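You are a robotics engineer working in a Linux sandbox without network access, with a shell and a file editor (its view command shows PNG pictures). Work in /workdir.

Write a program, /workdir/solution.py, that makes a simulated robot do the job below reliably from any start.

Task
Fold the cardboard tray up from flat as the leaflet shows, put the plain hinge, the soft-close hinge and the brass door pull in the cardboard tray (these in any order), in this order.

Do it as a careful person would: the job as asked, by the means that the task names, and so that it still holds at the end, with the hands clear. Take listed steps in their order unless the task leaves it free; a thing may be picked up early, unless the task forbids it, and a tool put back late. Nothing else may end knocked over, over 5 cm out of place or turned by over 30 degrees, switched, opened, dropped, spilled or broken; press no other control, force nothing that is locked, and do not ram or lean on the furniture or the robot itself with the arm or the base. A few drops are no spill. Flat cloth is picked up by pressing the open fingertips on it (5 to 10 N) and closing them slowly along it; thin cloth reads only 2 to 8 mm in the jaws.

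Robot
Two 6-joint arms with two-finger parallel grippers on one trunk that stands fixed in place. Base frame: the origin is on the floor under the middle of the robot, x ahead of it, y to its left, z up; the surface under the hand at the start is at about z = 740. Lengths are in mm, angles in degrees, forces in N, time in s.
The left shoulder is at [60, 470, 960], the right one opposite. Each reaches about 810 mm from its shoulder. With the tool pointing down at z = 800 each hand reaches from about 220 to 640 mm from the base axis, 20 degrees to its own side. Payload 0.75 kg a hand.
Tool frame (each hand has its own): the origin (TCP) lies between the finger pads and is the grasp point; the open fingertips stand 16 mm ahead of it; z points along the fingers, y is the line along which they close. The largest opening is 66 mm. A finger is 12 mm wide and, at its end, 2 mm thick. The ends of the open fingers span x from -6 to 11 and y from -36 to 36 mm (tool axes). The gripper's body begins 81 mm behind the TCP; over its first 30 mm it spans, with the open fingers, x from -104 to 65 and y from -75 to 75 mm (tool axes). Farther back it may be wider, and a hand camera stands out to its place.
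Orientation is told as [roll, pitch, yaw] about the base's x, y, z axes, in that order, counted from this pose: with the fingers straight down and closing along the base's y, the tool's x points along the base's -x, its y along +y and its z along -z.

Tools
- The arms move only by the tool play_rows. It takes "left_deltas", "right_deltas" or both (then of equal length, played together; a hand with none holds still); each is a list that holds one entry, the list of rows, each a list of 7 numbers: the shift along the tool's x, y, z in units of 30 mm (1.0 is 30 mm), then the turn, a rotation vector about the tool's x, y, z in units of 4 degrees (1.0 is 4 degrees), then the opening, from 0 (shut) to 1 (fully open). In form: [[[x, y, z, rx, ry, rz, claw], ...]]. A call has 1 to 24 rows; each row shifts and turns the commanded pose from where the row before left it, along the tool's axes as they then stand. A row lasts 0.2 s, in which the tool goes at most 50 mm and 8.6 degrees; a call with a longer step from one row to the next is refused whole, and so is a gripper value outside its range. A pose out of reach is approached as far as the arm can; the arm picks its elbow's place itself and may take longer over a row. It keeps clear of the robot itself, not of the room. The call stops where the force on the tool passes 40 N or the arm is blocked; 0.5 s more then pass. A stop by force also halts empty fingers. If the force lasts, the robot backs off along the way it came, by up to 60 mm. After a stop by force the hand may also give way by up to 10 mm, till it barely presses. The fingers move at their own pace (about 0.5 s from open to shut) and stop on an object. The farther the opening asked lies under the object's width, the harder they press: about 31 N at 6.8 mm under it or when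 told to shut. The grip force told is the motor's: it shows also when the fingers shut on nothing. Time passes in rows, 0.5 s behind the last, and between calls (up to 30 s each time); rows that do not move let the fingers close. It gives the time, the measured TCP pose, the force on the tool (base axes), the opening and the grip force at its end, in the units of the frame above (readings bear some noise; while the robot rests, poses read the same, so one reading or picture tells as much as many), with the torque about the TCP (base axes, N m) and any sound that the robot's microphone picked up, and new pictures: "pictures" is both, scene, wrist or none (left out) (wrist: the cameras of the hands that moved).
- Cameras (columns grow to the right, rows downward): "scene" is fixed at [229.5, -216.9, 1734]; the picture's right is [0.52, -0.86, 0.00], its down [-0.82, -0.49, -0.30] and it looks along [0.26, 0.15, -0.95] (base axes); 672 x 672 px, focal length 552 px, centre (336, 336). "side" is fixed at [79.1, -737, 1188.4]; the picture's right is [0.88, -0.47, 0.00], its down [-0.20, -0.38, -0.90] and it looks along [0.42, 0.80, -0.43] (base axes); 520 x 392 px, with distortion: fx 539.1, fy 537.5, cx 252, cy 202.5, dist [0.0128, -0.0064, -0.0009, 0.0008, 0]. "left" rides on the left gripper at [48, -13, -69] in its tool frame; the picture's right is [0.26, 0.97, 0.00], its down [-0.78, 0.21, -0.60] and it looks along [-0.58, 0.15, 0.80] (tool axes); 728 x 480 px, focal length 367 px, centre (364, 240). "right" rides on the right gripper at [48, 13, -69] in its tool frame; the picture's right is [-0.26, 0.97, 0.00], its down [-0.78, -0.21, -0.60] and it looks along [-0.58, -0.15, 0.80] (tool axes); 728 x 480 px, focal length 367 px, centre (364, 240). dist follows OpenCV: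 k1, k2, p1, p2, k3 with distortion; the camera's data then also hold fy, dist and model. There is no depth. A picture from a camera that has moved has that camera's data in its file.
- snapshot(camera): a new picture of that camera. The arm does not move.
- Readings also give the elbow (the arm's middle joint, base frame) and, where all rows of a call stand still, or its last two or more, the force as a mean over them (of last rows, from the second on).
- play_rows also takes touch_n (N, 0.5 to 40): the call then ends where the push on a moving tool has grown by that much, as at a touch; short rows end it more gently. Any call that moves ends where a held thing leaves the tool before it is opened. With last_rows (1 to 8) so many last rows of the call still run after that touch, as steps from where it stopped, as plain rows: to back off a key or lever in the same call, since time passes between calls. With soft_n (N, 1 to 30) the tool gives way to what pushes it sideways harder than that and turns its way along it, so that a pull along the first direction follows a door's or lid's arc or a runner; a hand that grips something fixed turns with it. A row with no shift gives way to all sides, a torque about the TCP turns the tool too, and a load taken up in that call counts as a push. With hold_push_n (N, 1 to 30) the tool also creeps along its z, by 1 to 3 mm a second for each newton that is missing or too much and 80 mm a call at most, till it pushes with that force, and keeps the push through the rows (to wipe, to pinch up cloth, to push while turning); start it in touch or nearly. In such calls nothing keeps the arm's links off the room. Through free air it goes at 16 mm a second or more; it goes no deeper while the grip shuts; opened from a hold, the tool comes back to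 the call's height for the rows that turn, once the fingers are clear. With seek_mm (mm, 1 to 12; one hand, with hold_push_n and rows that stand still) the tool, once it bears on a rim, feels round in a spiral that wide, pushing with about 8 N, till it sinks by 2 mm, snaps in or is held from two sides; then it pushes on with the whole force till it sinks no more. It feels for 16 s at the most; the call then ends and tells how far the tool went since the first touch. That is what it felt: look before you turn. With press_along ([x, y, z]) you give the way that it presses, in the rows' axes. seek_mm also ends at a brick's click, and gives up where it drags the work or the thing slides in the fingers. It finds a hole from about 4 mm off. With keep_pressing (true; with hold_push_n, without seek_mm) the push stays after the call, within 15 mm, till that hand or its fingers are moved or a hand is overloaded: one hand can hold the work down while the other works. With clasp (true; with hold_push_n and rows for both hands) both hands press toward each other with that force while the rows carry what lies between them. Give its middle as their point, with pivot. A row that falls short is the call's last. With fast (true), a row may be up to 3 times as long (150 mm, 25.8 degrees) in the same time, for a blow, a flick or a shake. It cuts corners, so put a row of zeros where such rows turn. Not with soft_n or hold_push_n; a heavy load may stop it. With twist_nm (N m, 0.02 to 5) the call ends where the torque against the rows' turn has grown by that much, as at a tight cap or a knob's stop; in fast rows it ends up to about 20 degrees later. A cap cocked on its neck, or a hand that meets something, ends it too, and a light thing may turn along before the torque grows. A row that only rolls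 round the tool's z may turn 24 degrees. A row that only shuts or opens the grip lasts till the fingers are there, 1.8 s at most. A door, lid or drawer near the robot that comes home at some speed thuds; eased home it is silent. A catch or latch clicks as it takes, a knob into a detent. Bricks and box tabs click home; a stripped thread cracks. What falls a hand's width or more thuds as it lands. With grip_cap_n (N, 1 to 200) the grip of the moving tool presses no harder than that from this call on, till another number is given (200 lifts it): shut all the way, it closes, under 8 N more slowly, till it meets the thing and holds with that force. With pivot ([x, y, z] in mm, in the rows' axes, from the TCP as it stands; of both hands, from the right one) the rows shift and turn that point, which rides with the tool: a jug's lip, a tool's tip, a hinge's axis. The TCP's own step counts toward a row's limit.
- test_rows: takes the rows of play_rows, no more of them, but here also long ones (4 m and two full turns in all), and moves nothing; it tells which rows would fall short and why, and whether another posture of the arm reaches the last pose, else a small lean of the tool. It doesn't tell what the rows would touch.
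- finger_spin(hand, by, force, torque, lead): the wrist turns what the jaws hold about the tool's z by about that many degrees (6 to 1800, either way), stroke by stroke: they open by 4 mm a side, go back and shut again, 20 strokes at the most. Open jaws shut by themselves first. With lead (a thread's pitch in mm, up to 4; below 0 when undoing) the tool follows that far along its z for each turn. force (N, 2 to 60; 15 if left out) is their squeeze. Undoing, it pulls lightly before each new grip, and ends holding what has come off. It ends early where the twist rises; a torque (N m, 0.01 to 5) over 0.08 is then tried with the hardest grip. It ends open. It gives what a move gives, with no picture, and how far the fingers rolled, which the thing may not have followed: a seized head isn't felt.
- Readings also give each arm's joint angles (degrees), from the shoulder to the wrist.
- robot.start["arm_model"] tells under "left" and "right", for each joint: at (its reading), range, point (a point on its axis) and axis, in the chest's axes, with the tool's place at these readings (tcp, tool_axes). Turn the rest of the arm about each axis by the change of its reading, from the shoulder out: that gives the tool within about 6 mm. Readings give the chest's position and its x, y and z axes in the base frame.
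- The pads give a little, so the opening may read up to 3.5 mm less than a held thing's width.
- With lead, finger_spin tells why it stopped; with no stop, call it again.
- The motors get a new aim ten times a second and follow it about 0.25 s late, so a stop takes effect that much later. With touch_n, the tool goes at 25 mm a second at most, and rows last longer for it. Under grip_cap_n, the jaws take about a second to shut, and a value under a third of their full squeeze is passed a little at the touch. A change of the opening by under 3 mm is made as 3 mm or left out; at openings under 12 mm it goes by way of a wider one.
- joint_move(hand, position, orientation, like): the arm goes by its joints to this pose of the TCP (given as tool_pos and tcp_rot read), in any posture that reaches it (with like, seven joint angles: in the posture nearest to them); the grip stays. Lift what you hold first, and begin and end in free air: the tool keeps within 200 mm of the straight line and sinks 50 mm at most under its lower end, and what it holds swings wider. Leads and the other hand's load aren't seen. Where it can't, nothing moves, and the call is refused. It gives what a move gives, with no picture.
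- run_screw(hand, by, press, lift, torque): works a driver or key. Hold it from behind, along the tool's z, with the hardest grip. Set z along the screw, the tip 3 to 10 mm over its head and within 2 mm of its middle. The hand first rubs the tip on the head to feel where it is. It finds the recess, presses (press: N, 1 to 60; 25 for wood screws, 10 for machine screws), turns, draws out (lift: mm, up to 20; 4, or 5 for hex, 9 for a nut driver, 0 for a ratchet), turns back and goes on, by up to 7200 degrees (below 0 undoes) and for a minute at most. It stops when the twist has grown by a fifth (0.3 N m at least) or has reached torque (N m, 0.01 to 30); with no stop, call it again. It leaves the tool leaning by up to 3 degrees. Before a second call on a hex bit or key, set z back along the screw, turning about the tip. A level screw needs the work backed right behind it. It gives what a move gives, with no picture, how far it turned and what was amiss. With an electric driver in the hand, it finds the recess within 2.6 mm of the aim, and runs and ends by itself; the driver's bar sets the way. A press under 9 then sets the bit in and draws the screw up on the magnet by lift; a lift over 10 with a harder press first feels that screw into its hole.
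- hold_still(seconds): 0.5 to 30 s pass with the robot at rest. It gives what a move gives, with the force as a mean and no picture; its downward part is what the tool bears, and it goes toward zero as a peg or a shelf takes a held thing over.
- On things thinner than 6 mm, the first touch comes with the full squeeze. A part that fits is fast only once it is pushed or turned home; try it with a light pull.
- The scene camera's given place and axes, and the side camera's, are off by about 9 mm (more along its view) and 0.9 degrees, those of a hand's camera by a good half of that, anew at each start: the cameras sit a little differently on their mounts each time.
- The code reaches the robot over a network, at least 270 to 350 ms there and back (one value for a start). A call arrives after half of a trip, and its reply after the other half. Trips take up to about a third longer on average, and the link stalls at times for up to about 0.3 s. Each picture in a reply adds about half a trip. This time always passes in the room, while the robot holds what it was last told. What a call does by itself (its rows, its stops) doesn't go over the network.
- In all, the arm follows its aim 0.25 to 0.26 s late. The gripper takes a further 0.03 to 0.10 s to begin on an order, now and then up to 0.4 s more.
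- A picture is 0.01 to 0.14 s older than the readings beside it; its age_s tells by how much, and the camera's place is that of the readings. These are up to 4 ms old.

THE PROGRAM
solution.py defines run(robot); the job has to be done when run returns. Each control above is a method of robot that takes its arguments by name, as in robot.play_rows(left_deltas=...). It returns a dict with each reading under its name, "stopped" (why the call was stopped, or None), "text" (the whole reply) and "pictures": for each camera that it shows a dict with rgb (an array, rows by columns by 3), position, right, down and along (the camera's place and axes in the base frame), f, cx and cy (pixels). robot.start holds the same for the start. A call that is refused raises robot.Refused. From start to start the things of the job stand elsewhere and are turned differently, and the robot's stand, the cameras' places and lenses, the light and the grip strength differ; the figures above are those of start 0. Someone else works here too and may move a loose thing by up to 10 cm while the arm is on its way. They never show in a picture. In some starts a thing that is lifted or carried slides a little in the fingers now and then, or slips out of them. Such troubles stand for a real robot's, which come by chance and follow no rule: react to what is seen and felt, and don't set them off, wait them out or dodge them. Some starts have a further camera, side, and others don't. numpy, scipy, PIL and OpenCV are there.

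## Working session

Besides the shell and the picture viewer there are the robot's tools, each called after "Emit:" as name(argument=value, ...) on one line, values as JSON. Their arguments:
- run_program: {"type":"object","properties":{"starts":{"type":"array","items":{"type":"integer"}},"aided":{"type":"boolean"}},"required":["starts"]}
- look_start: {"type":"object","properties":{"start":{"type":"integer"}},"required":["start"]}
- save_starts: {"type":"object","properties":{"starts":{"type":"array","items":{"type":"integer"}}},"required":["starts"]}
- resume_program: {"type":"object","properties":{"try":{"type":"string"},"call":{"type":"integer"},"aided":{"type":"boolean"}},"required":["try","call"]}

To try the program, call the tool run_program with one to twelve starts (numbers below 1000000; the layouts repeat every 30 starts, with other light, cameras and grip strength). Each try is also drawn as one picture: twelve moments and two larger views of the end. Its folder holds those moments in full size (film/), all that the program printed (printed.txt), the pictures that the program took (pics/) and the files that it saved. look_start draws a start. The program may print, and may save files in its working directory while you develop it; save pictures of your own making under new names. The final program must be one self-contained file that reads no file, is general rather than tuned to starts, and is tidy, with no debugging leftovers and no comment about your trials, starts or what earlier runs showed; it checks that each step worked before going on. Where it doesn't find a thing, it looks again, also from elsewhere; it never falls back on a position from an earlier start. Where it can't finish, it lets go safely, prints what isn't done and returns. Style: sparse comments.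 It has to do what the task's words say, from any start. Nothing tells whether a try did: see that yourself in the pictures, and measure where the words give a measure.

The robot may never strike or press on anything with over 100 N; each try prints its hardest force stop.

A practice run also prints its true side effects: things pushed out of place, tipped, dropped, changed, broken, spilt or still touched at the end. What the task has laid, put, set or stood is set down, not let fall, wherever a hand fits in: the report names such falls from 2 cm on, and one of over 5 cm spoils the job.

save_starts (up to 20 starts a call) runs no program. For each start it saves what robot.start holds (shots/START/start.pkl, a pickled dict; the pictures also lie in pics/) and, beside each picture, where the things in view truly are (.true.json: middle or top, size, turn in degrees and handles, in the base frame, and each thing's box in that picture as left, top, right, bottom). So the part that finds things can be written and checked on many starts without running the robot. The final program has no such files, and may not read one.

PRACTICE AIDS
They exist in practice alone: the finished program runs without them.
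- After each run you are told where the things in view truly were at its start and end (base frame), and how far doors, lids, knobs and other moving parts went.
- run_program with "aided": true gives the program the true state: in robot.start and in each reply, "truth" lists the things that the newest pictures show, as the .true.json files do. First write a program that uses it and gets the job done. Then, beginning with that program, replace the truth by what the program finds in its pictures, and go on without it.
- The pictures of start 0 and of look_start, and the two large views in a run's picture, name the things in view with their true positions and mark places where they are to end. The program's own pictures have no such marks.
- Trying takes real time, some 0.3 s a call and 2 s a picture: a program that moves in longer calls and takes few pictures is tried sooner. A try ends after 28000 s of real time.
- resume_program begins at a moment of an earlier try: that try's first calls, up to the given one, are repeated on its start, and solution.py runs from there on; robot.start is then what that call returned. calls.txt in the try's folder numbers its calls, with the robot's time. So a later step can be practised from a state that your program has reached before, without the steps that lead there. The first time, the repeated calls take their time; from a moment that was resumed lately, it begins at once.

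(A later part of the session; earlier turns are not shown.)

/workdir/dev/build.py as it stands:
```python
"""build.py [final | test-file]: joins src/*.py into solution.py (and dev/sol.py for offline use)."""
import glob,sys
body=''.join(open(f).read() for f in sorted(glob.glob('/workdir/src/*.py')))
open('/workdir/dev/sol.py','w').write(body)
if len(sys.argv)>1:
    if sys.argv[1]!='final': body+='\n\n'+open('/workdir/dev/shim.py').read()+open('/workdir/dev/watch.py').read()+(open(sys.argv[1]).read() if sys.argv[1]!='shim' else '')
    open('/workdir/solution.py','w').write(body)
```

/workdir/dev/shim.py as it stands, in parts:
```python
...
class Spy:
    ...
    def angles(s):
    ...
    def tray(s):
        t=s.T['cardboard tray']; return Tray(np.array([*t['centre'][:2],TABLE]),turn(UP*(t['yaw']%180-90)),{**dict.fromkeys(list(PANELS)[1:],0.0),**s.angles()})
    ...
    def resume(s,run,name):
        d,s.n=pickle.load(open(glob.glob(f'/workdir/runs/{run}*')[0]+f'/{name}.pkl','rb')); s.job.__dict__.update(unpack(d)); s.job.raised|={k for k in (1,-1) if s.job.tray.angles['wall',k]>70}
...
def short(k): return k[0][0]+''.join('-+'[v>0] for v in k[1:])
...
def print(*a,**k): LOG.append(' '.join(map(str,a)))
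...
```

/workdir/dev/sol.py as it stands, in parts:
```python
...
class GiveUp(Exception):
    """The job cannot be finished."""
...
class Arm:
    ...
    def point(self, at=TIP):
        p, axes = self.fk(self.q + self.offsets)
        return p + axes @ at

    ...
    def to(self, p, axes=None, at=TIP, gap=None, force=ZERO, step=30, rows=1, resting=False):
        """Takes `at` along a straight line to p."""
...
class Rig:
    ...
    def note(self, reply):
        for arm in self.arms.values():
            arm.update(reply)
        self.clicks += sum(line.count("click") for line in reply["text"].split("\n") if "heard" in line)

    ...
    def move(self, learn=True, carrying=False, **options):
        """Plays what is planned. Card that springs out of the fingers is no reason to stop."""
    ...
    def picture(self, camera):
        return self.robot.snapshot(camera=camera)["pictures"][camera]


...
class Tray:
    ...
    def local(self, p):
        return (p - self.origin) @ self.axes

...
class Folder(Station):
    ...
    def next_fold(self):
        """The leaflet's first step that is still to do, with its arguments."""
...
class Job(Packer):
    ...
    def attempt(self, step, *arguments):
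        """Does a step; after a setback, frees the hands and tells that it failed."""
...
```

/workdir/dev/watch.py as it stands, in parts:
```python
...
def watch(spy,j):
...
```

```bash
cd /workdir; cat src/f_pack.py src/bb_things.py
```

```text
# ---------------------------------------------------------------- handling the hinges and the pull

WANTED = ["pull", "hinge", "hinge"]
SLOTS = {"hinge": (-50, 50), "pull": (0,)}
GRIP_HEIGHT = {"hinge": 7, "pull": 10, "tipped pull": 3}
HAND_BODY = np.vstack([block(-104, -55, 25, -125, -81), block(-60, 40, 75, -111, -81), block(30, 68, 35, -100, -60)])

# Leans of the hand along a thing and across it, the mildest first.
LEANS = sorted(itertools.product(range(-48, 49, 3), repeat=2), key=lambda lean: np.hypot(lean[0], 1.4 * lean[1]))


def clears_trunk(p, axes):
    body = p + (HAND_BODY - TIP) @ axes.T
    return ((body[:, 0] > 205) | (body[:, 2] > 855)).all()


def missing(things):
    return list((collections.Counter(WANTED) - collections.Counter(t.kind for t in things)).elements())


class Packer(Folder):
    """Finds the loose things, keeps them out of the folding's way and lays them in the tray."""

    def __init__(self, robot):
        super().__init__(robot)
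        self.things, self.phantoms, self.laid = [], [], []
        self.taken = None

    def gaps(self, p):
        """How far a point lies outside the tray's long walls and outside its ends."""
        return np.abs(self.tray.local(p)[..., :2]) - [HALF_X, HALF_Y]

    def inside(self, thing):
        return not self.open_ends() and (self.gaps(thing.corners) < [5, 0]).all()

    def packed(self, thing):
        """Whether it lies in the tray where it was set down, rather than where it fell."""
        spot = self.tray.local(thing.origin)
        return self.inside(thing) and any(kind == thing.kind and norm(spot - p) < 25 for kind, p in self.laid)

    def lacking(self):
        return missing(filter(self.packed, self.things))

    def add_things(self, view, centre, reach):
        found = [f for kind in set(missing(self.things)) for f in find_things(view, kind, centre, reach, 8)]
        for score, thing in sorted(found, key=lambda f: -f[0]):
            new = all(thing.distance(other) > 15 for other in self.things + self.phantoms)
            if score > 0.5 and new and thing.kind in missing(self.things):
                self.things.append(thing)

    def take_stock(self):
        """Finds the tray and the things; what the scene camera doesn't show, the hands' cameras look for."""
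        self.things = []
        self.add_things(self.survey(), np.array([520, 0, TABLE]), (290, 540))
        for x, y in ((380, -60), (340, -360), (340, 360), (520, -320), (520, 320), (380, 60)):
            if missing(self.things):
                arm = self.arms[np.sign(y)]
                arm.swing(np.array([x - 60, y, TABLE + 230]), tool_axes(-UP, LEFT, -AHEAD), gap=OPEN)
                self.move()
                self.add_things(self.hand_view(arm), np.array([x + 40, y, TABLE]), (160, 200))
                self.stow(arm)

    def in_the_way(self, thing):
        """Whether it lies where the blank will slide, or where the hands fold it."""
        motion = self.way_home()
        for k in np.linspace(0, 1, 6):
            x, y, _ = self.tray.moved(motion * k, self.tray.origin).local(thing.corners).T
            if ((np.abs(x) < 145) & (np.abs(y) < 235)).any():
                return True
        lane = -x * np.sign(y)
        return ((np.abs(x) < 175) & (np.abs(y) < 190) | (-50 < lane) & (lane < 200) & (np.abs(y) < 305)).any()

    def parking_place(self, thing):
        def room(place):
            return min([80] + [place.distance(t) for t in self.things if t is not thing])

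        def cost(place):
            far = max(0, place.origin[0] - 540)
            return norm(place.origin - thing.origin) + abs(place.yaw - thing.yaw) / 2 + 5 * far - 10 * room(place)

        outward = LEFT * self.hand_for(thing).end
        places = [Thing(thing.shape, on_table((x, 0)) + outward * y, thing.yaw - wrap(thing.yaw - yaw, 180))
                  for x in range(380, 581, 20) for y in range(350, 451, 20) for yaw in (thing.yaw, 0, 90)]
        for place in sorted(places, key=cost):
            if room(place) > 55 and not self.in_the_way(Thing(place.shape, place.origin - outward * 15, place.yaw)):
                return place
        raise Setback(f"there is no room for the {thing.kind}")

    def slot(self, thing):
        """The tray's y at which a thing has room."""
        def room(y):
            place = Thing(thing.shape, self.tray.at(0, y), self.tray.yaw)
            return min([2] + [place.distance(t) - place.half_width - t.half_width for t in others])

        others = [t for t in self.things if t is not thing and self.inside(t)]
        return max((*SLOTS[thing.kind], *range(-52, 53, 4)), key=room)

    def grasp(self, arm, thing):
        """Where and how the fingertips take a thing: as upright as the reach allows."""
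        p, across = thing.origin + UP * GRIP_HEIGHT[thing.shape], np.cross(UP, thing.axis)
        for along, aside in LEANS:
            axes = tool_axes(thing.axis * tan(along) + across * tan(aside) - UP, across, (arm.shoulder - p) * [1, 1, 0])
            if clears_trunk(p, axes) and all(arm.reaches(p + UP * h, axes, margin=3) for h in (0, 45)):
                return p + UP * 8 * abs(axes[2, 1]), axes
        raise Setback(f"the {thing.kind} is out of reach")

    def clear_tray_from(self, thing):
        """Slides the finished tray away from a thing that lies too near its outside for a finger to fit."""
        spot, gaps = self.tray.local(thing.origin), self.gaps(thing.origin)
        if not self.open_ends() and 0 < gaps.max() < 55:
            away = -self.tray.axes[:, gaps.argmax()] * np.sign(spot[gaps.argmax()])
            self.tug(-1 if spot[1] > 0 else 1, np.r_[away * (70 - gaps.max()), ZERO])
            self.survey()

    def approach(self, arm, thing):
        """Brings the hand over a thing and finds it in the hand's camera; returns it as seen there."""
        self.clear_tray_from(thing)
        self.lift(arm, 130)
        for attempt in range(3):
            p, axes = self.grasp(arm, Thing(thing.shape, self.within_reach(arm, thing.origin, 645), thing.yaw))
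            over = p + UP * 65 + unit((arm.shoulder - p) * [1, 1, 0]) * 10 + axes[:, 0] * 18
            if attempt == 0:
                arm.swing(over + UP * 45, axes, gap=OPEN)
            arm.to(over, axes)
            self.move()
            view = self.hand_view(arm)
            heights = range(0, 51, 10) if self.gaps(thing.origin).max() < 30 else [0]
            score, seen = max((refind(view, Thing(thing.shape, on_table(thing.origin, h), thing.yaw), 26)
                               for h in heights), key=lambda f: f[0] - 0.002 * f[1].origin[2])
            if score < 0.45:
                score, seen = find_things(view, thing.kind, on_table(thing.origin), (120, 120), 3)[0]
            others = [t for t in self.things if t is not thing]
            if score < 0.4 or any(seen.distance(t) < 15 for t in others):
                self.phantoms.append(thing)
                raise Setback(f"there is no {thing.kind} at {thing.origin[:2].round()}")
            self.things, before, thing = others + [seen], thing, seen
            if norm(seen.origin - before.origin) < 15 and abs(wrap(seen.yaw - before.yaw, 180)) < 15:
                return seen
        raise Setback(f"the {thing.kind} does not lie still")

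    def carry(self, arm, **options):
        self.move(carrying=True, **options)
        if arm.width < 5:
            raise Setback("the fingers hold nothing")

    def take(self, arm, thing):
        """Grips a thing; returns the tool's axes at which it hangs level."""
        p, axes = self.grasp(arm, thing)
        arm.to(p - axes[:, 2] * 32, axes, gap=50 if thing.shape == "tipped pull" or not self.inside(thing) else 34)
        self.arrive(arm)
        arm.to(p, step=10)
        self.move(learn=False)
        if arm.point()[2] > p[2] + 9:
            raise Setback(f"the fingers came down on the {thing.kind}")
        arm.by(ZERO, gap=0, rows=4)
        self.taken = arm, p, axes
        self.carry(arm, learn=False)
        across = np.cross(UP, thing.axis)
        return tool_axes(axes[:, 2] - across * (axes[:, 2] @ across), across, axes[:, 0])

    def bring(self, arm, p, axes, over_walls=88):
        """Carries what the hand holds to over p, no higher than the things and the tray's walls require."""
        def height(p):
            return np.interp(self.gaps(p).max(), [80, 150], [over_walls if self.tray.angles["wall", 1] else 50, 50])

        start, axes0 = arm.planned()
        for k in np.linspace(0, 1, 7):
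            point = start + (p - start) * k
            arm.to(on_table(point, height(point)), axes0 @ turn(turn_of(axes0.T @ axes) * k), step=25 if k else 12)
        self.carry(arm)

    def set_down(self, arm, p, axes):
        arm.to(p + UP * 58, axes, step=15)
        self.arrive(arm, carrying=True)
        arm.to(p + UP * 18, step=15)
        arm.to(p - UP, step=6)
        self.carry(arm, learn=False)
        if arm.point()[2] > p[2] + 18:
            raise Setback("the thing in the hand does not come down")
        self.taken = None
        arm.by(ZERO, gap=min(arm.width + (13 if self.gaps(p).max() < 30 else 40), OPEN), rows=4)
        arm.to(p - axes[:, 2] * 30, step=10)
        self.lift(arm, 100)
        self.move()

    def leant_to_reach(self, arm, p, axes):
        sideways = np.cross(unit((p - arm.shoulder) * [1, 1, 0]), UP)
        for lean in range(0, 25, 2):
            if all(arm.reaches(p + UP * h, turn(sideways * lean) @ axes) for h in (0, 80)):
                return turn(sideways * lean) @ axes
        raise Setback(f"the {arm.name} hand cannot reach {p.round()}")

    def park(self, arm, thing):
        place = self.parking_place(thing)
        p = place.origin + UP * GRIP_HEIGHT[thing.shape]
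        axes = self.leant_to_reach(arm, p, turn(UP * (place.yaw - thing.yaw)) @ self.take(arm, thing))
        self.bring(arm, p, axes)
        self.set_down(arm, p, axes)

    def lay_in(self, arm, thing):
        y, level = self.slot(thing), self.take(arm, thing)

        def pose(y):
            p = self.tray.at(0, y, CARD + GRIP_HEIGHT[thing.shape])
            return p, self.leant_to_reach(arm, p, turn(UP * (self.tray.yaw + 180 - heading(level[:, 0]))) @ level)

        self.bring(arm, *pose(arm.end * 270))
        view = self.scene_view()
        view.hide_hand(*arm.fk(arm.q + arm.offsets), arm.width, slack=10)
        self.locate(view)
        self.bring(arm, *pose(y))
        self.set_down(arm, *pose(y))
        self.laid.append((thing.kind, y * LEFT))

    def hand_for(self, thing):
        return self.arms[1 if thing.origin[1] > 0 else -1]

    def make_room(self):
        """Moves things aside and slides the tray to its working place."""
        for _ in range(12):
            self.take_stock()
            hindrances = [t for t in self.things if self.in_the_way(t) and not self.inside(t)]
            if (self.in_place(10) and not hindrances) if self.open_ends() else self.in_place(30):
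                return
            if hindrances:
                arm = self.hand_for(hindrances[0])
                self.park(arm, self.approach(arm, hindrances[0]))
            elif self.open_ends():
                self.drag()
            else:
                self.tug(1 if self.tray.origin[1] > 0 else -1, self.way_home())
        raise Setback("the tray does not slide into place")

    def pack(self):
        """Lays one thing in the tray; one that lies awkwardly is first moved to a better place."""
        loose = [t for t in self.things if not self.packed(t)]
        if not loose:
            self.phantoms = []
            raise Setback(f"no camera shows the {self.lacking()[0]}")
        thing = min(loose, key=lambda t: (self.gaps(t.origin).max() > 0, WANTED.index(t.kind)))
        if self.inside(thing) and self.retries > 8:
            self.laid.append((thing.kind, self.tray.local(thing.origin)))
            return
        arm = self.hand_for(thing)
        thing = self.approach(arm, thing)
        handy = self.grasp(arm, thing)[1][2, 2] < -cos(12) and self.gaps(thing.origin).max() > 30
        (self.lay_in if handy and self.in_place(32) else self.park)(arm, thing)


# ---------------------------------------------------------------- the hinges and the pull

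def block(x0, x1, half_width, z0, z1):
    return np.array(list(itertools.product((x0, x1), (-half_width, half_width), (z0, z1))), float)


CUP = np.array([(-33 + 17.5 * cos(a), 17.5 * sin(a), z) for a in range(0, 360, 30) for z in (0, 11.5)])
SHAPES = {"hinge": [CUP, block(-46, -27, 28, 10, 11.5), block(-33, -11, 6, 6, 17), block(-11, 50, 8, 4, 19),
                    block(8, 28, 22, 0, 4)],
          "pull": [block(-60, 60, 11, 0, 2.5), block(-55, 55, 5.5, 19, 28)],
          "tipped pull": [block(-60, 60, 2.5, 0, 22) - 11 * LEFT, block(-55, 55, 5.5, 0, 11) + 10 * LEFT]}
CELL, PLAN_HEIGHT, MARGIN = 2, 11, 42


class Thing:
    """A hinge or the pull; the origin lies under its middle."""

    def __init__(self, shape, origin, yaw):
        self.shape, self.kind, self.origin, self.yaw = shape, shape.split()[-1], origin, yaw
        self.axis = turn(UP * yaw)[:, 0]
        self.half_width = np.vstack(SHAPES[shape])[:, 1].max()
        self.parts = [origin + part @ turn(UP * yaw).T for part in SHAPES[shape]]
        self.corners = np.vstack(self.parts)

    def distance(self, other):
        def spine(thing):
            return thing.origin[:2] + np.outer(np.linspace(-50, 50, 11), thing.axis[:2])

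        return norm(spine(self)[:, None] - spine(other)).min()


def thing_plans(view, kind, centre, reach):
    """Plans of the table round the centre: what looks like that kind of thing, and what is neither table nor card."""
    xs, ys = (CELL * np.arange(-(r // CELL) - MARGIN, r // CELL + MARGIN + 1) for r in reach)
    grid = centre + UP * PLAN_HEIGHT + xs[:, None, None] * AHEAD + ys[None, :, None] * LEFT
    pixels = view.project(grid)
    seen = ((grid - view.eye) @ view.axes[:, 2] > 30) & (sample(view.hidden, pixels, 1) == 0)
    red, green, blue = np.log(view.rgb + 12).transpose(2, 0, 1)
    warmth, yellow, light = (red - blue - view.neutral).astype("f4"), 2 * green - red - blue, view.rgb.mean(2)
    grey = np.abs(warmth) < 0.07
    level, yellow = np.median(light[grey]), sample(yellow - np.median(yellow[grey]), pixels)
    warmth, light = sample(warmth, pixels), sample(light, pixels)
    ground = cv2.medianBlur(np.where(seen, np.where(warmth > 0.25, level * 0.6, light), level).astype("u1"), 55)
    cool = ramp(warmth, 0.3, 0.2)
    metal = np.maximum(ramp((light + 5) / (ground + 5.0), 1.15, 1.55) * cool, ramp(warmth, -0.2, -0.4))
    brass = ramp(yellow, 0.14, 0.26) * ramp(warmth, 0.1, 0.25)
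    if kind == "pull":
        return [np.maximum(brass, 0.65 * metal) * seen] * 2
    paper = ramp(light, 165, 195) * ramp(light / level, 1.7, 2.2) * cool
    return metal * seen, np.maximum(metal, paper) * seen


def match_thing(view, guess, reach, turns, count=1):
    """Slides a thing's silhouette over the plans; returns the best places as (score, thing), scores up to 1."""
    plans, scores = thing_plans(view, guess.kind, guess.origin, reach), []
    for yaw in guess.yaw + np.array(turns):
        shape = np.zeros((2 * MARGIN + 1,) * 2, "u1")
        for part in Thing(guess.shape, guess.origin, yaw).parts:
            depth = guess.origin[2] + PLAN_HEIGHT - view.eye[2]
            shadow = view.eye + (part - view.eye) * depth / (part[:, 2:] - view.eye[2])
            cells = np.round(((shadow - guess.origin)[:, 1::-1] / CELL + MARGIN) * 8).astype("i4")
            cv2.fillConvexPoly(shape, cv2.convexHull(cells), 1, shift=3)
        masks = shape + cv2.erode(shape, None), cv2.dilate(shape, None, iterations=5) - shape
        inside, around = (cv2.matchTemplate(plan, (mask / mask.sum()).astype("f4"), cv2.TM_CCORR)
                          for plan, mask in zip(plans, masks))
        scores.append(inside - 2 * around)
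    best, found = np.max(scores, 0), []
    for _ in range(count):
        i, j = np.unravel_index(best.argmax(), best.shape)
        shift = CELL * np.array([i - best.shape[0] // 2, j - best.shape[1] // 2, 0])
        yaw = guess.yaw + turns[np.argmax([s[i, j] for s in scores])]
        found.append((best[i, j], Thing(guess.shape, guess.origin + shift, wrap(yaw))))
        cv2.circle(best, (int(j), int(i)), 20, -9, -1)
    return found


def refind(view, thing, reach=16):
    turns = [flip + d for flip in (0, 180) for d in range(-12, 13, 2)]
    guesses = [Thing(shape, thing.origin, thing.yaw) for shape in SHAPES if shape.endswith(thing.kind)]
    return max((match_thing(view, guess, (reach, reach), turns)[0] for guess in guesses), key=lambda f: f[0])


def find_things(view, kind, centre, reach, count):
    """The likeliest things of that kind within reach of the centre, as (score, thing), the best first."""
    rough = match_thing(view, Thing(kind, centre, 0), reach, range(0, 360, 8), count)
    found = []
    for score, thing in sorted((refind(view, thing) for _, thing in rough), key=lambda f: -f[0]):
        if all(thing.distance(other) > 20 for _, other in found):
            found.append((score, thing))
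    return found
```

```bash
cd /workdir; cat dev/shim.py dev/watch.py; head -c 6000 runs/082_start129/log.txt
```

```text
# ======== development shim
import pickle,glob,traceback,sys
np.set_printoptions(precision=1,suppress=True,linewidth=220)
class Spy:
    def __init__(s,robot):
        s.robot=robot; s.start=robot.start; s.n=0; s.T={}; s.log=[]; s.job=None; s.Refused=robot.Refused; s.see(robot.start); s.tag=''; s.F={}
    def see(s,r): s.T.update({t['name']:t for t in r.get('truth',[])})
    def __getattr__(s,name):
        def call(**k):
            if s.n>650: raise RuntimeError('call cap')
            r=getattr(s.robot,name)(**k); s.n+=1; s.see(r); s.F.update({k[0]:np.array(v) for k,v in r.items() if k.endswith('ft_force')})
            for l in r['text'].split('\n'):
                if any(w in l for w in ('reach','heard','short','clear')): print('  >',l[:160])
            if r['stopped']: print('  STOP',s.n,r['stopped'][:100],s.F)
            if name=='snapshot' and s.job:
                import cv2
                p=dict(r['pictures'][k['camera']]); p['png']=cv2.imencode('.png',p.pop('rgb'))[1]
                j=s.job
                s.log.append(dict(n=s.n,cam=k['camera'],tag=s.tag,pic=p,rep={a:b for a,b in r.items() if a not in('pictures','text')},T=dict(s.T),
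                    cal={e:(a.offsets,a.mount,a.neutral) for e,a in j.arms.items()},q={e:a.q for e,a in j.arms.items()},w={e:a.width for e,a in j.arms.items()},fix=j.scene_fix,tray=(j.tray.origin,j.tray.axes,j.tray.angles)))
            return r
        return call
    def angles(s):
        out={}
        for n,t in s.T.items():
            w=n.split()[2:]
            if 'now' in t and n.startswith('cardboard'):
                f=1 if s.T['cardboard tray']['yaw']<0 else -1
                g={'front':-f,'back':f,'left':f,'right':-f}
                k=('wall',g[w[0]]) if len(w)==2 else ('ear',g[w[1]],g[w[0]]) if w[2]=='ear' else ({'outer':'outer','wall':'top','inner':'inner'}[w[1]],g[w[0]])
                out[k]=t['now']
        return out
    def tray(s):
        t=s.T['cardboard tray']; return Tray(np.array([*t['centre'][:2],TABLE]),turn(UP*(t['yaw']%180-90)),{**dict.fromkeys(list(PANELS)[1:],0.0),**s.angles()})
    def save(s): pickle.dump(s.log,open('log.pkl','wb'))
    def mark(s,name,what=''):
        j=s.job; d={k:v for k,v in j.__dict__.items() if k not in('robot',) and not callable(v)}
        pickle.dump((pack(d),s.n),open(name+'.pkl','wb')); print(f'== {name} {what}')
    def resume(s,run,name):
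        d,s.n=pickle.load(open(glob.glob(f'/workdir/runs/{run}*')[0]+f'/{name}.pkl','rb')); s.job.__dict__.update(unpack(d)); s.job.raised|={k for k in (1,-1) if s.job.tray.angles['wall',k]>70}
def pack(v):
    if type(v).__name__ in ('Arm','Tray','Thing'): return ('@',type(v).__name__,pack(v.__dict__))
    if type(v).__name__=='Counter': return v
    if isinstance(v,tuple) and v and type(v[0]).__name__=='Arm': return None
    if isinstance(v,dict): return {k:pack(x) for k,x in v.items()}
    if isinstance(v,list): return [pack(x) for x in v]
    return v
def unpack(v):
    if isinstance(v,tuple) and len(v)==3 and isinstance(v[0],str) and v[0]=='@':
        o=object.__new__(globals()[v[1]]); o.__dict__.update(unpack(v[2])); return o
    if type(v).__name__=='Counter': return v
    if isinstance(v,dict): return {k:unpack(x) for k,x in v.items()}
    if isinstance(v,list): return [unpack(x) for x in v]
    return v
def short(k): return k[0][0]+''.join('-+'[v>0] for v in k[1:])
import builtins
LOG=[]
def print(*a,**k): LOG.append(' '.join(map(str,a)))
def run(robot):
    spy=Spy(robot)
    try: test(spy)
    except Exception: LOG.append(traceback.format_exc()[-900:])
    spy.save(); open('log.txt','w').write('\n'.join(LOG)+'\n')
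    keep=[l for l in LOG if not l.startswith(('look','locate','  ','=='))or('STOP' in l and 'left the tool' not in l)]
    keep=[l for i,l in enumerate(keep) if l not in keep[max(0,i-2):i]]
    builtins.print('\n'.join(l[:900 if '\n' in l else 110] for l in keep)[-1200:])
_fit=fit_tray; LAST={}
def fit_tray(*a,**k):
    r=_fit(*a,**k); LAST['share']=r[1]; return r
_refind=refind
def refind(*a,**k):
    r=_refind(*a,**k); LAST[id(r[1])]=r[0]; return r
NAMES={'plain hinge':'hinge','soft-close hinge':'hinge','brass door pull':'pull'}
def versus(spy,t):
    c=[(norm(t.origin[:2]-spy.T[n]['centre'][:2]),n) for n,k in NAMES.items() if k==t.kind and n in spy.T]
    s=f'{t.shape[0]}({t.origin[0]:.0f},{t.origin[1]:.0f},{t.yaw:.0f})'+(f'H{t.origin[2]-740:.0f}' if t.origin[2]>741 else '')
    if not c: return s
    T=spy.T[min(c)[1]]; e=t.origin[:2]-T['centre'][:2]
    return s+f"e({e[0]:.0f},{e[1]:.0f},{wrap(t.yaw-T['yaw'],180):.0f})z{T['centre'][2]-740:.0f}"+(f"t{T['tilt']}" if T['tilt']>3 else '')
def watch(spy,j):
    ins=j.inspect
    def inspect(end,*u):
        spy.tag=(end,u)
        try: return ins(end,*u)
        finally:
            spy.tag=''; cr=[k for k in j.tray.angles if k[0]=='wall' or k[-1]==end]
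            if 'cardboard tray' in spy.T:
                t=spy.tray(); e=j.tray.local(t.at(0,end*150))-[0,end*150,0]
                print(f'look{end:+d} {spy.n} s{LAST["share"]:.2f}',e,f'{j.tray.yaw-t.yaw:.1f}',' '.join(f'{short(k)}{j.tray.angles[k]:.0f}/{t.angles[k]:.0f}' for k in cr if max(abs(t.angles[k]),abs(j.tray.angles[k]))>2))
            else: print(f'look{end:+d} {spy.n} s{LAST["share"]:.2f}',j.tray.origin,f'{j.tray.yaw:.1f}',' '.join(f'{short(k)}{j.tray.angles[k]:.0f}' for k in cr if abs(j.tray.angles[k])>2))
    j.inspect=inspect
    lc=j.locate
    def locate(v):
        try: lc(v)
        finally:
            s=f'locate {spy.n} s{LAST["share"]:.2f} {j.tray.origin[:2]} {j.tray.yaw:.1f}'
            if 'cardboard tray' in spy.T: t=spy.tray(); s+=f' e{(j.tray.origin-t.origin)[:2]}'
            print(s)
    j.locate=locate
    ts=j.take_stock
    def take_stock():
        spy.tag='stock'; ts(); spy.tag=''; print('  stock',spy.n,*[versus(spy,t) for t in j.things])
    j.take_stock=take_stock
    ap=j.approach
    def approach(arm,thing):
        spy.tag=('thing',thing.kind,thing.origin,thing.yaw); t=ap(arm,thing); spy.tag=''; print('  seen',spy.n,f'{LAST[id(t)]:.2f}',versus(spy,t)); return t
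    j.approach=approach
    tk=j.take
    def take(arm,thing):
        try: return tk(arm,thing)
        finally: print('  take',spy.n,arm.point()-thing.origin,'w',arm.width,arm.grip,f'lean {np.degrees(np.arccos(min(1,-arm.planned()[1][2,2]))):.0f}')
    j.take=take
    sd=j.set_down
    def set_down(arm,p,axes):
        k=min(j.things,key=lambda t:norm(t.origin-j.taken[1])) if j.taken else None
        c=[(norm(arm.point()-np.array(spy.T[n]['centre'])),n) for n in NAMES if n in spy.T]
        T=spy.T[min(c)[1]]
        if min(c)[0]<60: print('  held',spy.n,min(c)[1][:5],(np.array(T['centre'])-arm.point())@arm.planned()[1],'tilt',T['tilt'],'w',arm.width)
        return sd(arm,p,axes)
    j.set_down=set_down
    at=j.attempt
    def attempt(step,*a,**k):
        r=at(step,*a,**k)
        if step.__name__ not in ('take_stock','let_go') and not (step.__name__=='make_room' and not j.open_ends()): spy.mark(f'm{spy.n}',f'{step.__name__}{a} {r}')
        return r
    j.attempt=attempt
def trace(spy,j,end,cams=None):
    mv=j.move
    def move(**k):
        mv(**k)
        for c in cams or (j.arms[end].name,): j.picture(c)
        A=spy.angles(); a,o=j.arms[end],j.arms[-end]; L=lambda p:j.tray.local(p)*[1,end,1]
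        f=finger_toward(a.planned()[1],-j.tray.y*end,a.width); t=spy.tray()
        print('   ',spy.n,[round(A[c,end]) for c in('outer','top','inner')],'in',L(a.point(f)),'out',L(a.point(f*[1,-1,1])),'w',a.width,a.grip,'hold',L(o.point()),'tray',L(t.at(0,end*105)))
    j.move=move
def test(spy):
    j=spy.job=Job(spy); watch(spy,j)
    try: j.work(); print('DONE',spy.n)
    except GiveUp as e: print('GIVEUP',e); j.let_go()
locate 3 s0.89 [481.  -42.2] -7.4 e[-4.  13.8]
locate 41 s0.90 [481.1 -42. ] -7.4 e[-3.9 14. ]
== m41 calibrate() True
locate 43 s1.00 [483.9 -54.3] -6.6 e[-1.1  1.7]
  stock 43 h(402,-314,108)e(-2,0,2)z10 h(590,-454,-98)e(0,2,-1)z14 p(580,320,-104)e(-4,2,0)z14
  seen 45 0.82 h(404,-312,106)e(0,2,0)z10
  take 49 [-1.8 -1.   6.9] w 16.1 33.7 lean 0
  held 50 plain [ 2.   0.9 -3.5] tilt 0 w 16.1
locate 55 s1.00 [483.9 -54.3] -6.6 e[-1.1  1.7]
  stock 55 h(378,-370,106)e(-1,1,0)z10 h(590,-454,-98)e(0,2,-1)z14 p(580,320,-104)e(-4,2,0)z14
locate 63 s0.90 [405.4   0.8] -8.2 e[-1.6  0.8]
  stock 63 h(378,-370,106)e(-1,1,0)z10 h(590,-454,-98)e(0,2,-1)z14 p(580,320,-104)e(-4,2,0)z14
== m63 make_room() True
look+1 65 s0.99 [ 4.  -0.5  0.3] 0.8 
look+1 68 s0.99 [ 4.  -0.6  0.5] 0.8 
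look+1 76 s0.99 [ 4.8 -0.7  0.4] 0.9 e-+12/13
look+1 84 s0.99 [ 5.  -0.   0.5] 0.9 w-29/28 e-+18/20
look+1 88 s0.99 [ 4.5  1.  -0. ] 0.8 w-22/20 e-+6/7
== m90 start_wall(-1, 1) True
look-1 92 s1.00 [-0.3 -1.1  0.8] 0.8 w-22/20
look-1 95 s0.99 [-0.6 -1.2  1. ] 0.8 w-22/20
look-1 103 s0.99 [ 2.1 -1.5  0.6] -0.0 w-22/20 e+-9/10
start_wall: the ear crease stands at only 9 degrees
== m105 start_wall(1, -1) False
locate 108 s0.91 [404.6  -1.4] -8.0 e[-2.4  0.6]
look+1 110 s0.99 [ 3.  -0.4  0.7] -0.1 w-21/20 e-+7/7
look-1 112 s1.00 [2.6 0.  0.1] 0.0 w-22/20 e+-9/10
== m112 look_over() True
locate 114 s0.91 [404.6  -1.5] -8.0 e[-2.4  0.5]
  stock 114 h(378,-370,106)e(-1,1,0)z10 h(590,-454,-98)e(0,2,-1)z14 p(580,320,-104)e(-4,2,0)z14
== m114 make_room() True
look+1 116 s1.00 [ 3.  -0.6  0.5] -0.0 w-22/20 e-+6/7
look-1 118 s1.00 [2.6 0.3 0. ] -0.0 w-22/20 e+-9/10
== m118 review() True
look-1 120 s1.00 [ 2.6 -0.5  0.5] -0.1 w-22/20 e+-9/10
look-1 123 s0.99 [ 2.2 -0.5  0.4] -0.1 w-22/20 e+-8/10 t--2/0 i-2/-0
look-1 131 s0.97 [-0.3 -1.4  0.8] 0.3 w-22/21 e---2/0 e+-27/28 t--4/0 i-2/-0
look-1 142 s0.98 [ 0.1 -1.9  0.1] 0.7 w-23/21 w+46/27 e---3/0 e+-24/28 t--3/0 i-3/-0
look-1 146 s0.95 [-1.1 -1.7  0.6] 0.7 w-23/21 w+48/26 e---2/0 e+-9/15 t--3/0 i-3/-0
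== m148 start_wall(1, -1) True
look+1 150 s0.89 [ 2.4 -0.7  0.7] -0.2 w-23/21 w+40/26 e-+6/7 e++-7/0
look+1 153 s0.95 [ 2.1 -0.9  1.2] -0.2 w-23/21 w+36/26 e-+6/7 e++-6/0
look+1 158 s0.81 [ 2.3 -0.5  1.1] -0.2 w-84/85 w+30/26 e-+-3/-2 e++-4/0
== m160 raise_wall(-1, 1) True
look-1 162 s0.92 [-0.6 -1.4  0.4] 0.8 w-83/85 w+27/26 e+-13/15 t--3/0 i-3/-0
look-1 165 s0.90 [-0.7 -1.4  0.5] 0.8 w-83/85 w+27/26 e+-14/15 t--3/0 i-3/-0
look-1 170 s0.85 [ 0.9 -1.  -0.4] 0.2 w-84/85 w+70/71 e+--3/12 t--3/-0 i-4/0
raise_wall: the wall crease stands at only 70 degrees
== m172 raise_wall(1, -1) False
locate 174 s0.80 [399.8  -3. ] -12.7 e[-2.2  1. ]
look+1 176 s0.80 [ 3.7 -0.4 -0.6] 0.2 w-84/85 w+71/71 e-+-3/-2
look-1 178 s0.94 [ 1.8 -0.  -0.3] 0.2 w-84/85 w+71/71 e+-11/12 t--3/-0 i-4/0
== m178 look_over() True
locate 180 s0.87 [400.1  -3. ] -12.7 e[-1.9  1. ]
  stock 180 h(378,-370,106)e(-1,1,0)z10 h(590,-454,-98)e(0,2,-1)z14 p(580,320,-104)e(-4,2,0)z14
locate 188 s0.95 [406.8  -0.9] -8.2 e[-2.2  1.1]
  stock 188 h(378,-370,106)e(-1,1,0)z10 h(590,-454,-98)e(0,2,-1)z14 p(580,320,-104)e(-4,2,0)z14
== m188 make_room() True
look+1 190 s0.90 [ 4.9 -0.8 -0.1] 0.7 w-84/85 w+70/71 e-+-3/-2
look-1 192 s0.94 [ 0.6 -0.7 -0.1] 0.7 w-83/85 w+70/71 e+-11/12 t--2/0 i-4/0
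== m192 review() True
look-1 194 s0.96 [ 0.5 -1.  -0.3] 0.7 w-83/85 w+70/71 e+-11/12 i-5/0
look-1 197 s0.96 [ 0.2 -1.1 -0.1] 0.8 w-83/85 w+70/71 e+-11/12 t--2/0 i-4/0
look-1 202 s0.97 [-0.3 -0.5  0.3] 0.5 w-83/85 w+85/86 e+--3/-3 t--2/-0 i-4/0
== m204 raise_wall(1, -1) True
look+1 206 s0.94 [ 4.7 -0.7  0. ] 0.6 w-84/85 w+84/86 e-+-3/-2 e++-4/-4
look+1 209 s0.92 [ 4.2 -0.7  0. ] 0.6 w-84/85 w+85/86 e-+-3/-2 e++-4/-4
look+1 219 s0.92 [3.9 0.  0.1] 0.7 w-84/87 w+85/86 e-+87/89 e++-4/-4
look+1 228 s0.92 [ 4.4  0.8 -0.7] 0.8 w-84/87 w+85/86 e-+87/89 e++86/89 t+-2/1
== m230 fold_ears(1,) True
look-1 232 s0.92 [-0.3 -0.6  0.3] 0.9 w-84/87 w+85/86 e+--3/-3 t--2/1 i-4/0
look-1 235 s0.95 [-0.5 -0.8  0.8] 0.8 w-83/85 w+85/86 e+--3/-3 t--2/1 i-4/0
look-1 245 s0.95 [-0.3 -0.7  0.8] 0.6 w-83/86 w+85/86 e--87/90 e+--3/-3 t--3/1 i-4/0
look-1 254 s0.94 [ 1.2 -1.1 -0.1] 0.3 w-84/86 w+85/88 e--87/90 e+-87/89 t--5/1 i-5/0
== m256 fold_ears(-1,) True
look+1 258 s0.87 [ 3.1 -0.6 -0.4] 0.6 w-83/86 w+86/87 e-+87/89 e++86/89 t+-3/1 i+2/0
look+1 261 s0.99 [ 3.3 -0.1 -0.4] 0.6 w-83/86 w+86/87 e-+87/89 e++86/89 t+-4/1 i+3/0
look+1 269 s0.99 [ 3.4 -1.6 -0.3] 0.5 w-83/85 w+86/87 e-+87/89 e++85/89 t+-0/2 i+22/19
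look+1 276 s0.98 [ 4.5 -4.  -0.1] 0.4 w-83/85 w+84/87 e-+87/90 e++85/89 o+50/49 t+4/5 i+63/63
  > right hand out of reach, approached as far as the arm can: row 1 (row 1: the arm would meet the other arm; short by 5.0 mm and 0.0 degrees)
  > heard: click, click
look+1 300 s0.94 [ 3.4 -1.4  0.6] 0.7 w-89/87 w+86/87 e-+87/90 e++86/90 o+92/90 t+88/94 i+92/85
== m300 close_end(1,) True
look-1 302 s0.98 [-0.1 -1.  -0.2] 1.0 w-86/87 w+86/87 e--87/90 e+-87/89 t--6/1 i-5/0
look-1 305 s0.97 [-0.3 -1.1 -0.3] 0.9 w-85/87 w+86/87 e--87/90 e+-87/89 t--6/1 i-6/0
look-1 313 s0.99 [ 0.  -0.9 -0.3] 0.9 w-86/87 w+86/87 e--87/90 e+-87/89 i-21/20
look-1 320 s0.99 [-0.6 -1.  -0. ] 0.7 w-86/87 w+86/87 e--87/90 e+-87/89 o-48/50 t-7/2 i-63/64
  STOP 323 stopped in row 17 (right hand): the held thing left the tool; the commanded pose is now the measured {'l': array([ 2.4, -2.7,  2.8]), 'r': array([0.7, 1.4, 1.3])}
  > heard: click, click
look-1 344 s0.98 [ 0.9  0.2 -0.5] 0.5 w-88/89 w+87/89 e--87/90 e+-86/90 o-90/90 t-88/88 i-92/92
== m344 close_end(-1,) True
locate 346 s0.80 [406.    1.3] -9.6 e[-1.   1.3]
  stock 346 h(378,-370,106)e(-1,1,0)z10 h(590,-454,-98)e(0,2,-1)z14 p(580,320,-104)e(-4,2,0)z14
  seen 349 0.86 p(580,318,-104)e(-4,0,0)z14
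  take 354 [ 1.2  3.1 14.4] w 11.3 33.0 lean 0
locate 356 s0.73 [405.7   0. ] -9.6 e[-1.3  0. ]
  held 357 brass [-3.3  0.6 -0. ] tilt 0 w 11.3
== m362 pack() True
locate 365 s0.80 [406.1   1.6] -9.6 e[-0.9  1.6]
  stock 365 p(408,0,-10)e(-1,0,0)z16 h(378,-
```

```bash
cd /workdir; grep -n -B6 -A12 "STOP" runs/082_start138/log.txt | head -60 | cut -c1-220; sed -n 80,95p runs/082_start138/calls.txt | cut -c1-200; cat dev/x10.py dev/tr.py
```

```text
16-locate 75 s1.00 [408.1   3.4] -4.2 e[ 3.1 -0.6]
17-  stock 75 p(370,432,174)e(2,3,-1)z14 h(380,-352,0)e(2,-1,1)z10 h(544,-412,-168)e(3,0,1)z14
18-== m75 make_room() True
19-look+1 77 s0.99 [-3.7  0.3  0.4] -0.3 
20-look+1 80 s0.97 [-4.1  0.4  0.3] -0.3 
21-look+1 88 s0.99 [-1.9 -1.2  0.4] 0.2 e-+18/19
22:  STOP 91 stopped in row 4 (left hand): the force on the tool passed its limit at 41 N (the readings are from  {'l': array([-1.4,  1.5,  3.7]), 'r': array([1.7, 0.3, 4.8])}
23-start_wall: stopped in row 4 (left hand): the force on the tool passed its limit at 41 N (the readings are from after the stop)
24-== m93 start_wall(-1, 1) False
25-locate 96 s0.99 [408.8   4.2] -3.8 e[2.8 0.2]
26-look+1 98 s0.99 [-2.3 -0.7 -0. ] 0.2 e-+18/19
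27-look-1 100 s1.00 [-2.4  0.3  0.4] -0.1 
28-== m100 look_over() True
29-locate 102 s0.99 [408.6   4.2] -3.8 e[2.6 0.2]
30-  stock 102 p(370,432,174)e(2,3,-1)z14 h(380,-352,0)e(2,-1,1)z10 h(544,-412,-168)e(3,0,1)z14
31-locate 110 s1.00 [402.7  -1.1] -7.3 e[ 2.7 -0.1]
32-  stock 110 p(370,432,174)e(2,3,-1)z14 h(380,-352,0)e(2,-1,1)z10 h(544,-412,-168)e(3,0,1)z14
33-== m110 make_room() True
34-look+1 112 s0.97 [-3.4 -0.3 -0.3] -0.5 e-+18/19
80 179.7 s snapshot
81 184.5 s play_rows
82 186.0 s play_rows
83 188.1 s play_rows
84 193.8 s play_rows
85 198.6 s play_rows
86 200.5 s play_rows
87 204.8 s play_rows
88 205.2 s snapshot
89 211.1 s play_rows
90 213.4 s play_rows
91 215.3 s play_rows
92 218.9 s play_rows
93 222.4 s play_rows
94 228.1 s play_rows
95 229.8 s play_rows
def test(spy):
    j=spy.job=Job(spy); spy.resume('072_start136','m206')
    print(spy.start['text'][:1500])
    j.note(spy.start)
    import cv2
    for c in ('scene','side','left','right'):
        try: cv2.imwrite(f'v_{c}.png',j.picture(c)['rgb'][...,::-1])
        except Exception as e: print(e)
    t=spy.tray(); print(t.origin,t.yaw,spy.angles())
    for a in j.arms.values(): print(a.name,t.local(a.point()),a.width,a.q)
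def chunked(spy,j,name,cuts):
    f=getattr(j,name)
    def g(end):
        mv=j.move; a=j.arms[end]; count=[0]
        def move(**k):
            count[0]+=1
            if count[0]==1: return mv(**k)
            way=a.way; cs=[0]+[c for c in cuts if c<len(way)]+[len(way)]
            for i,n in zip(cs,cs[1:]):
                a.way=way[i:n]
                try: mv(**{**k,'learn':False})
                finally:
                    j.picture('left'); j.picture('right')
                    A=spy.angles(); t=spy.tray(); L=lambda p:t.local(p)*[1,end,1]
                    fi=finger_toward(a.planned()[1],-j.tray.y*end,a.width)
                    print('  *',n,[round(A[c,end]) for c in('outer','top','inner')],'w',round(A['wall',-1]),round(A['wall',1]),'e',round(A['ear',-1,end]),round(A['ear',1,end]),'in',L(a.point(fi))[1:],'out',L(a.point(fi*[1,-1,1]))[1:],t.origin[:2],'F',spy.F[a.name[0]])
        j.move=move
        try: f(end)
        finally: j.move=mv
    setattr(j,name,g)
```

```bash
cd /workdir; cat dev/x11.py; cat > dev/x12.py <<'E'
def test(spy):
    j=spy.job=Job(spy); spy.resume('082_start138','m75'); watch(spy,j)
    pinch=j.pinch
    def p2(arm,p,axes,gaps):
        import cv2
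        cv2.imwrite('v0.png',j.picture(arm.name)['rgb'][...,::-1])
        for i,gap in enumerate((*gaps,9,0,0)):
            arm.to(p,axes,gap=gap)
            try: j.move()
            finally:
                cv2.imwrite(f'v{i+1}.png',j.picture(arm.name)['rgb'][...,::-1])
                print('* gap',gap,arm.width,arm.grip,spy.F,j.tray.local(arm.point()),{short(k):v for k,v in spy.angles().items() if abs(v)>2})
        raise GiveUp('x')
    j.pinch=p2
    try: j.attempt(*j.next_fold())
    except GiveUp: pass
E
cd dev; python3 build.py x12.py
```

```text
def test(spy):
    j=spy.job=Job(spy); spy.resume('072_start136','m153'); watch(spy,j)
    for k in range(6):
        if j.open_ends() and not j.attempt(*j.next_fold()): j.persist(j.look_over); j.persist(j.make_room); j.persist(j.review)
```

Emit:
resume_program(try="082_start138", call=75, aided=true)

```text
start 138: the program ran to its end; ended at 221 s after 18 calls; force stops 1, the hardest at 40 N; side effects: none; picture: runs/083_start138/film.png
truly, at the start (base frame, mm): cardboard tray middle [444.0, -6.0, 741.0], turned -80.0 degrees; plain hinge middle [343.0, -307.0, 750.0], turned -1.0 degrees; cardboard tray inside top [448.0, -5.0, 742.0], turned -80.0 degrees; soft-close hinge middle [554.0, -272.0, 754.0], turned -169.0 degrees; brass door pull middle [368.0, 429.0, 754.0], turned -5.0 degrees; cardboard tray left outer wall middle [421.0, 124.0, 741.0], turned to 0.0 degrees (shut 90.0, open 0.0); cardboard tray left wall top middle [416.0, 152.0, 741.0], turned to 0.0 degrees (shut 90.0, open 0.0); cardboard tray left inner wall middle [411.0, 179.0, 741.0], turned to 0.0 degrees (shut 90.0, open 0.0); cardboard tray left front ear middle [327.0, 110.0, 741.0], turned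 to 0.0 degrees (shut 90.0, open 0.0); cardboard tray left back ear middle [515.0, 144.0, 741.0], turned to 0.0 degrees (shut 90.0, open 0.0); cardboard tray front wall middle [349.0, -23.0, 741.0], turned to 0.0 degrees (shut 90.0, open 0.0); cardboard tray back wall middle [540.0, 11.0, 741.0], turned to 0.0 degrees (shut 90.0, open 0.0); cardboard tray right front ear middle [374.0, -156.0, 741.0], turned to 0.0 degrees (shut 90.0, open 0.0); cardboard tray right outer wall middle [467.0, -136.0, 741.0], turned to 0.0 degrees (shut 90.0, open 0.0); cardboard tray right wall top middle [472.0, -164.0, 741.0], turned to 0.0 degrees (shut 90.0, open 0.0); cardboard tray right inner wall middle [477.0, -191.0, 741.0], turned to 0.0 degrees (shut 90.0, open 0.0)
truly, at the end (base frame, mm): cardboard tray middle [406.0, 4.0, 741.0], turned -94.0 degrees; plain hinge middle [378.0, -351.0, 750.0], turned -1.0 degrees; cardboard tray inside top [410.0, 4.0, 742.0], turned -94.0 degrees; soft-close hinge middle [541.0, -412.0, 754.0], turned -169.0 degrees; brass door pull middle [368.0, 429.0, 754.0], turned -5.0 degrees; cardboard tray left front ear middle [320.0, 144.0, 751.0], turned to 18.6 degrees (shut 90.0, open 0.0); cardboard tray front wall middle [309.0, 11.0, 741.0], turned to 0.0 degrees (shut 90.0, open 0.0); cardboard tray right front ear middle [302.0, -124.0, 741.0], turned to 0.0 degrees (shut 90.0, open 0.0); cardboard tray right outer wall middle [397.0, -128.0, 741.0], turned to 0.0 degrees (shut 90.0, open 0.0); cardboard tray left inner wall middle [419.0, 192.0, 741.0], turned to -0.0 degrees (shut 90.0, open 0.0); cardboard tray left wall top middle [417.0, 164.0, 741.0], turned to 0.4 degrees (shut 90.0, open 0.0); cardboard tray right wall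 top middle [396.0, -156.0, 741.0], turned to 0.4 degrees (shut 90.0, open 0.0); cardboard tray left outer wall middle [415.0, 136.0, 741.0], turned to 0.0 degrees (shut 90.0, open 0.0); cardboard tray right inner wall middle [394.0, -184.0, 741.0], turned to -0.0 degrees (shut 90.0, open 0.0); cardboard tray back wall middle [503.0, -3.0, 741.0], turned to 0.0 degrees (shut 90.0, open 0.0); cardboard tray right back ear middle [493.0, -137.0, 741.0], turned to 0.0 degrees (shut 90.0, open 0.0)
truly, parts that move: cardboard tray left outer wall turns from 90 (shut) to 0 (open) degrees: 0 at the start, -0.1 to 0 on the way, 0 at the end; cardboard tray left wall top turns from 90 (shut) to 0 (open) degrees: 0 at the start, 0 to 0.5 on the way, 0.4 at the end; cardboard tray left inner wall turns from 90 (shut) to 0 (open) degrees: 0 at the start, 0 to 0 on the way, -0 at the end; cardboard tray left front ear turns from 90 (shut) to 0 (open) degrees: 0 at the start, 0 to 45.4 on the way, 18.6 at the end; cardboard tray left back ear turns from 90 (shut) to 0 (open) degrees: 0 at the start, 0 to 0 on the way, 0 at the end; cardboard tray front wall turns from 90 (shut) to 0 (open) degrees: 0 at the start, 0 to 0 on the way, 0 at the end; cardboard tray back wall turns from 90 (shut) to 0 (open) degrees: 0 at the start, 0 to 0 on the way, 0 at the end; cardboard tray right front ear turns from 90 (shut) to 0 (open) degrees: 0 at the start, 0 to 0 on the way, 0 at the end
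  STOP 91 stopped in row 4 (left hand): the force on the tool passed its limit at 40 N (the readings are from 
start_wall: stopped in row 4 (left hand): the force on the tool passed its limit at 40 N (the readings are fro
```

```bash
cd /workdir; ls runs/083_start138 runs/083_start138/film; cat runs/083_start138/log.txt | cut -c1-300; cat runs/083_start138/calls.txt | tail -20; cat > dev/x12.py <<'E'
def test(spy):
    j=spy.job=Job(spy); spy.resume('082_start138','m75')
    import cv2
    j.note(spy.start)
    print(spy.start['text'][:1500])
    for c in ('scene','side','left','right'):
        try: cv2.imwrite(f'v_{c}.png',j.picture(c)['rgb'][...,::-1])
        except Exception as e: print(e)
    for a in j.arms.values(): print(a.name,j.tray.local(a.point()),a.width,a.q,a.offsets)
E
cd dev; python3 build.py x12.py
```

```text
runs/083_start138:
calls.txt
film
film.png
log.pkl
log.txt
m93.pkl
pics
printed.txt
solution.py

runs/083_start138/film:
00_0s.png
01_16s.png
02_32s.png
03_54s.png
04_68s.png
05_92s.png
06_104s.png
07_127s.png
08_144s.png
09_168s.png
10_193s.png
11_221s.png
look+1 77 s0.99 [-3.6  0.3  0.3] -0.3 
look+1 80 s0.98 [-3.9  0.3  0.3] -0.3 
look+1 88 s0.98 [-3.4 -0.3  0.5] -0.0 e-+18/19
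  STOP 91 stopped in row 4 (left hand): the force on the tool passed its limit at 40 N (the readings are from  {'l': array([-1.6,  0.2,  1.5]), 'r': array([ 1.5, -0.2,  3.6])}
start_wall: stopped in row 4 (left hand): the force on the tool passed its limit at 40 N (the readings are from after the stop)
== m93 start_wall(-1, 1) False
74 167.7 s play_rows
75 168.1 s snapshot
76 173.9 s play_rows
77 174.3 s snapshot
78 176.4 s play_rows
79 178.3 s play_rows
80 178.6 s snapshot
81 183.4 s play_rows
82 184.9 s play_rows
83 187.0 s play_rows
84 192.7 s play_rows
85 197.5 s play_rows
86 199.4 s play_rows
87 203.5 s play_rows
88 203.9 s snapshot
89 210.0 s play_rows
90 212.1 s play_rows
91 214.2 s play_rows
92 217.3 s play_rows
93 220.7 s play_rows
```

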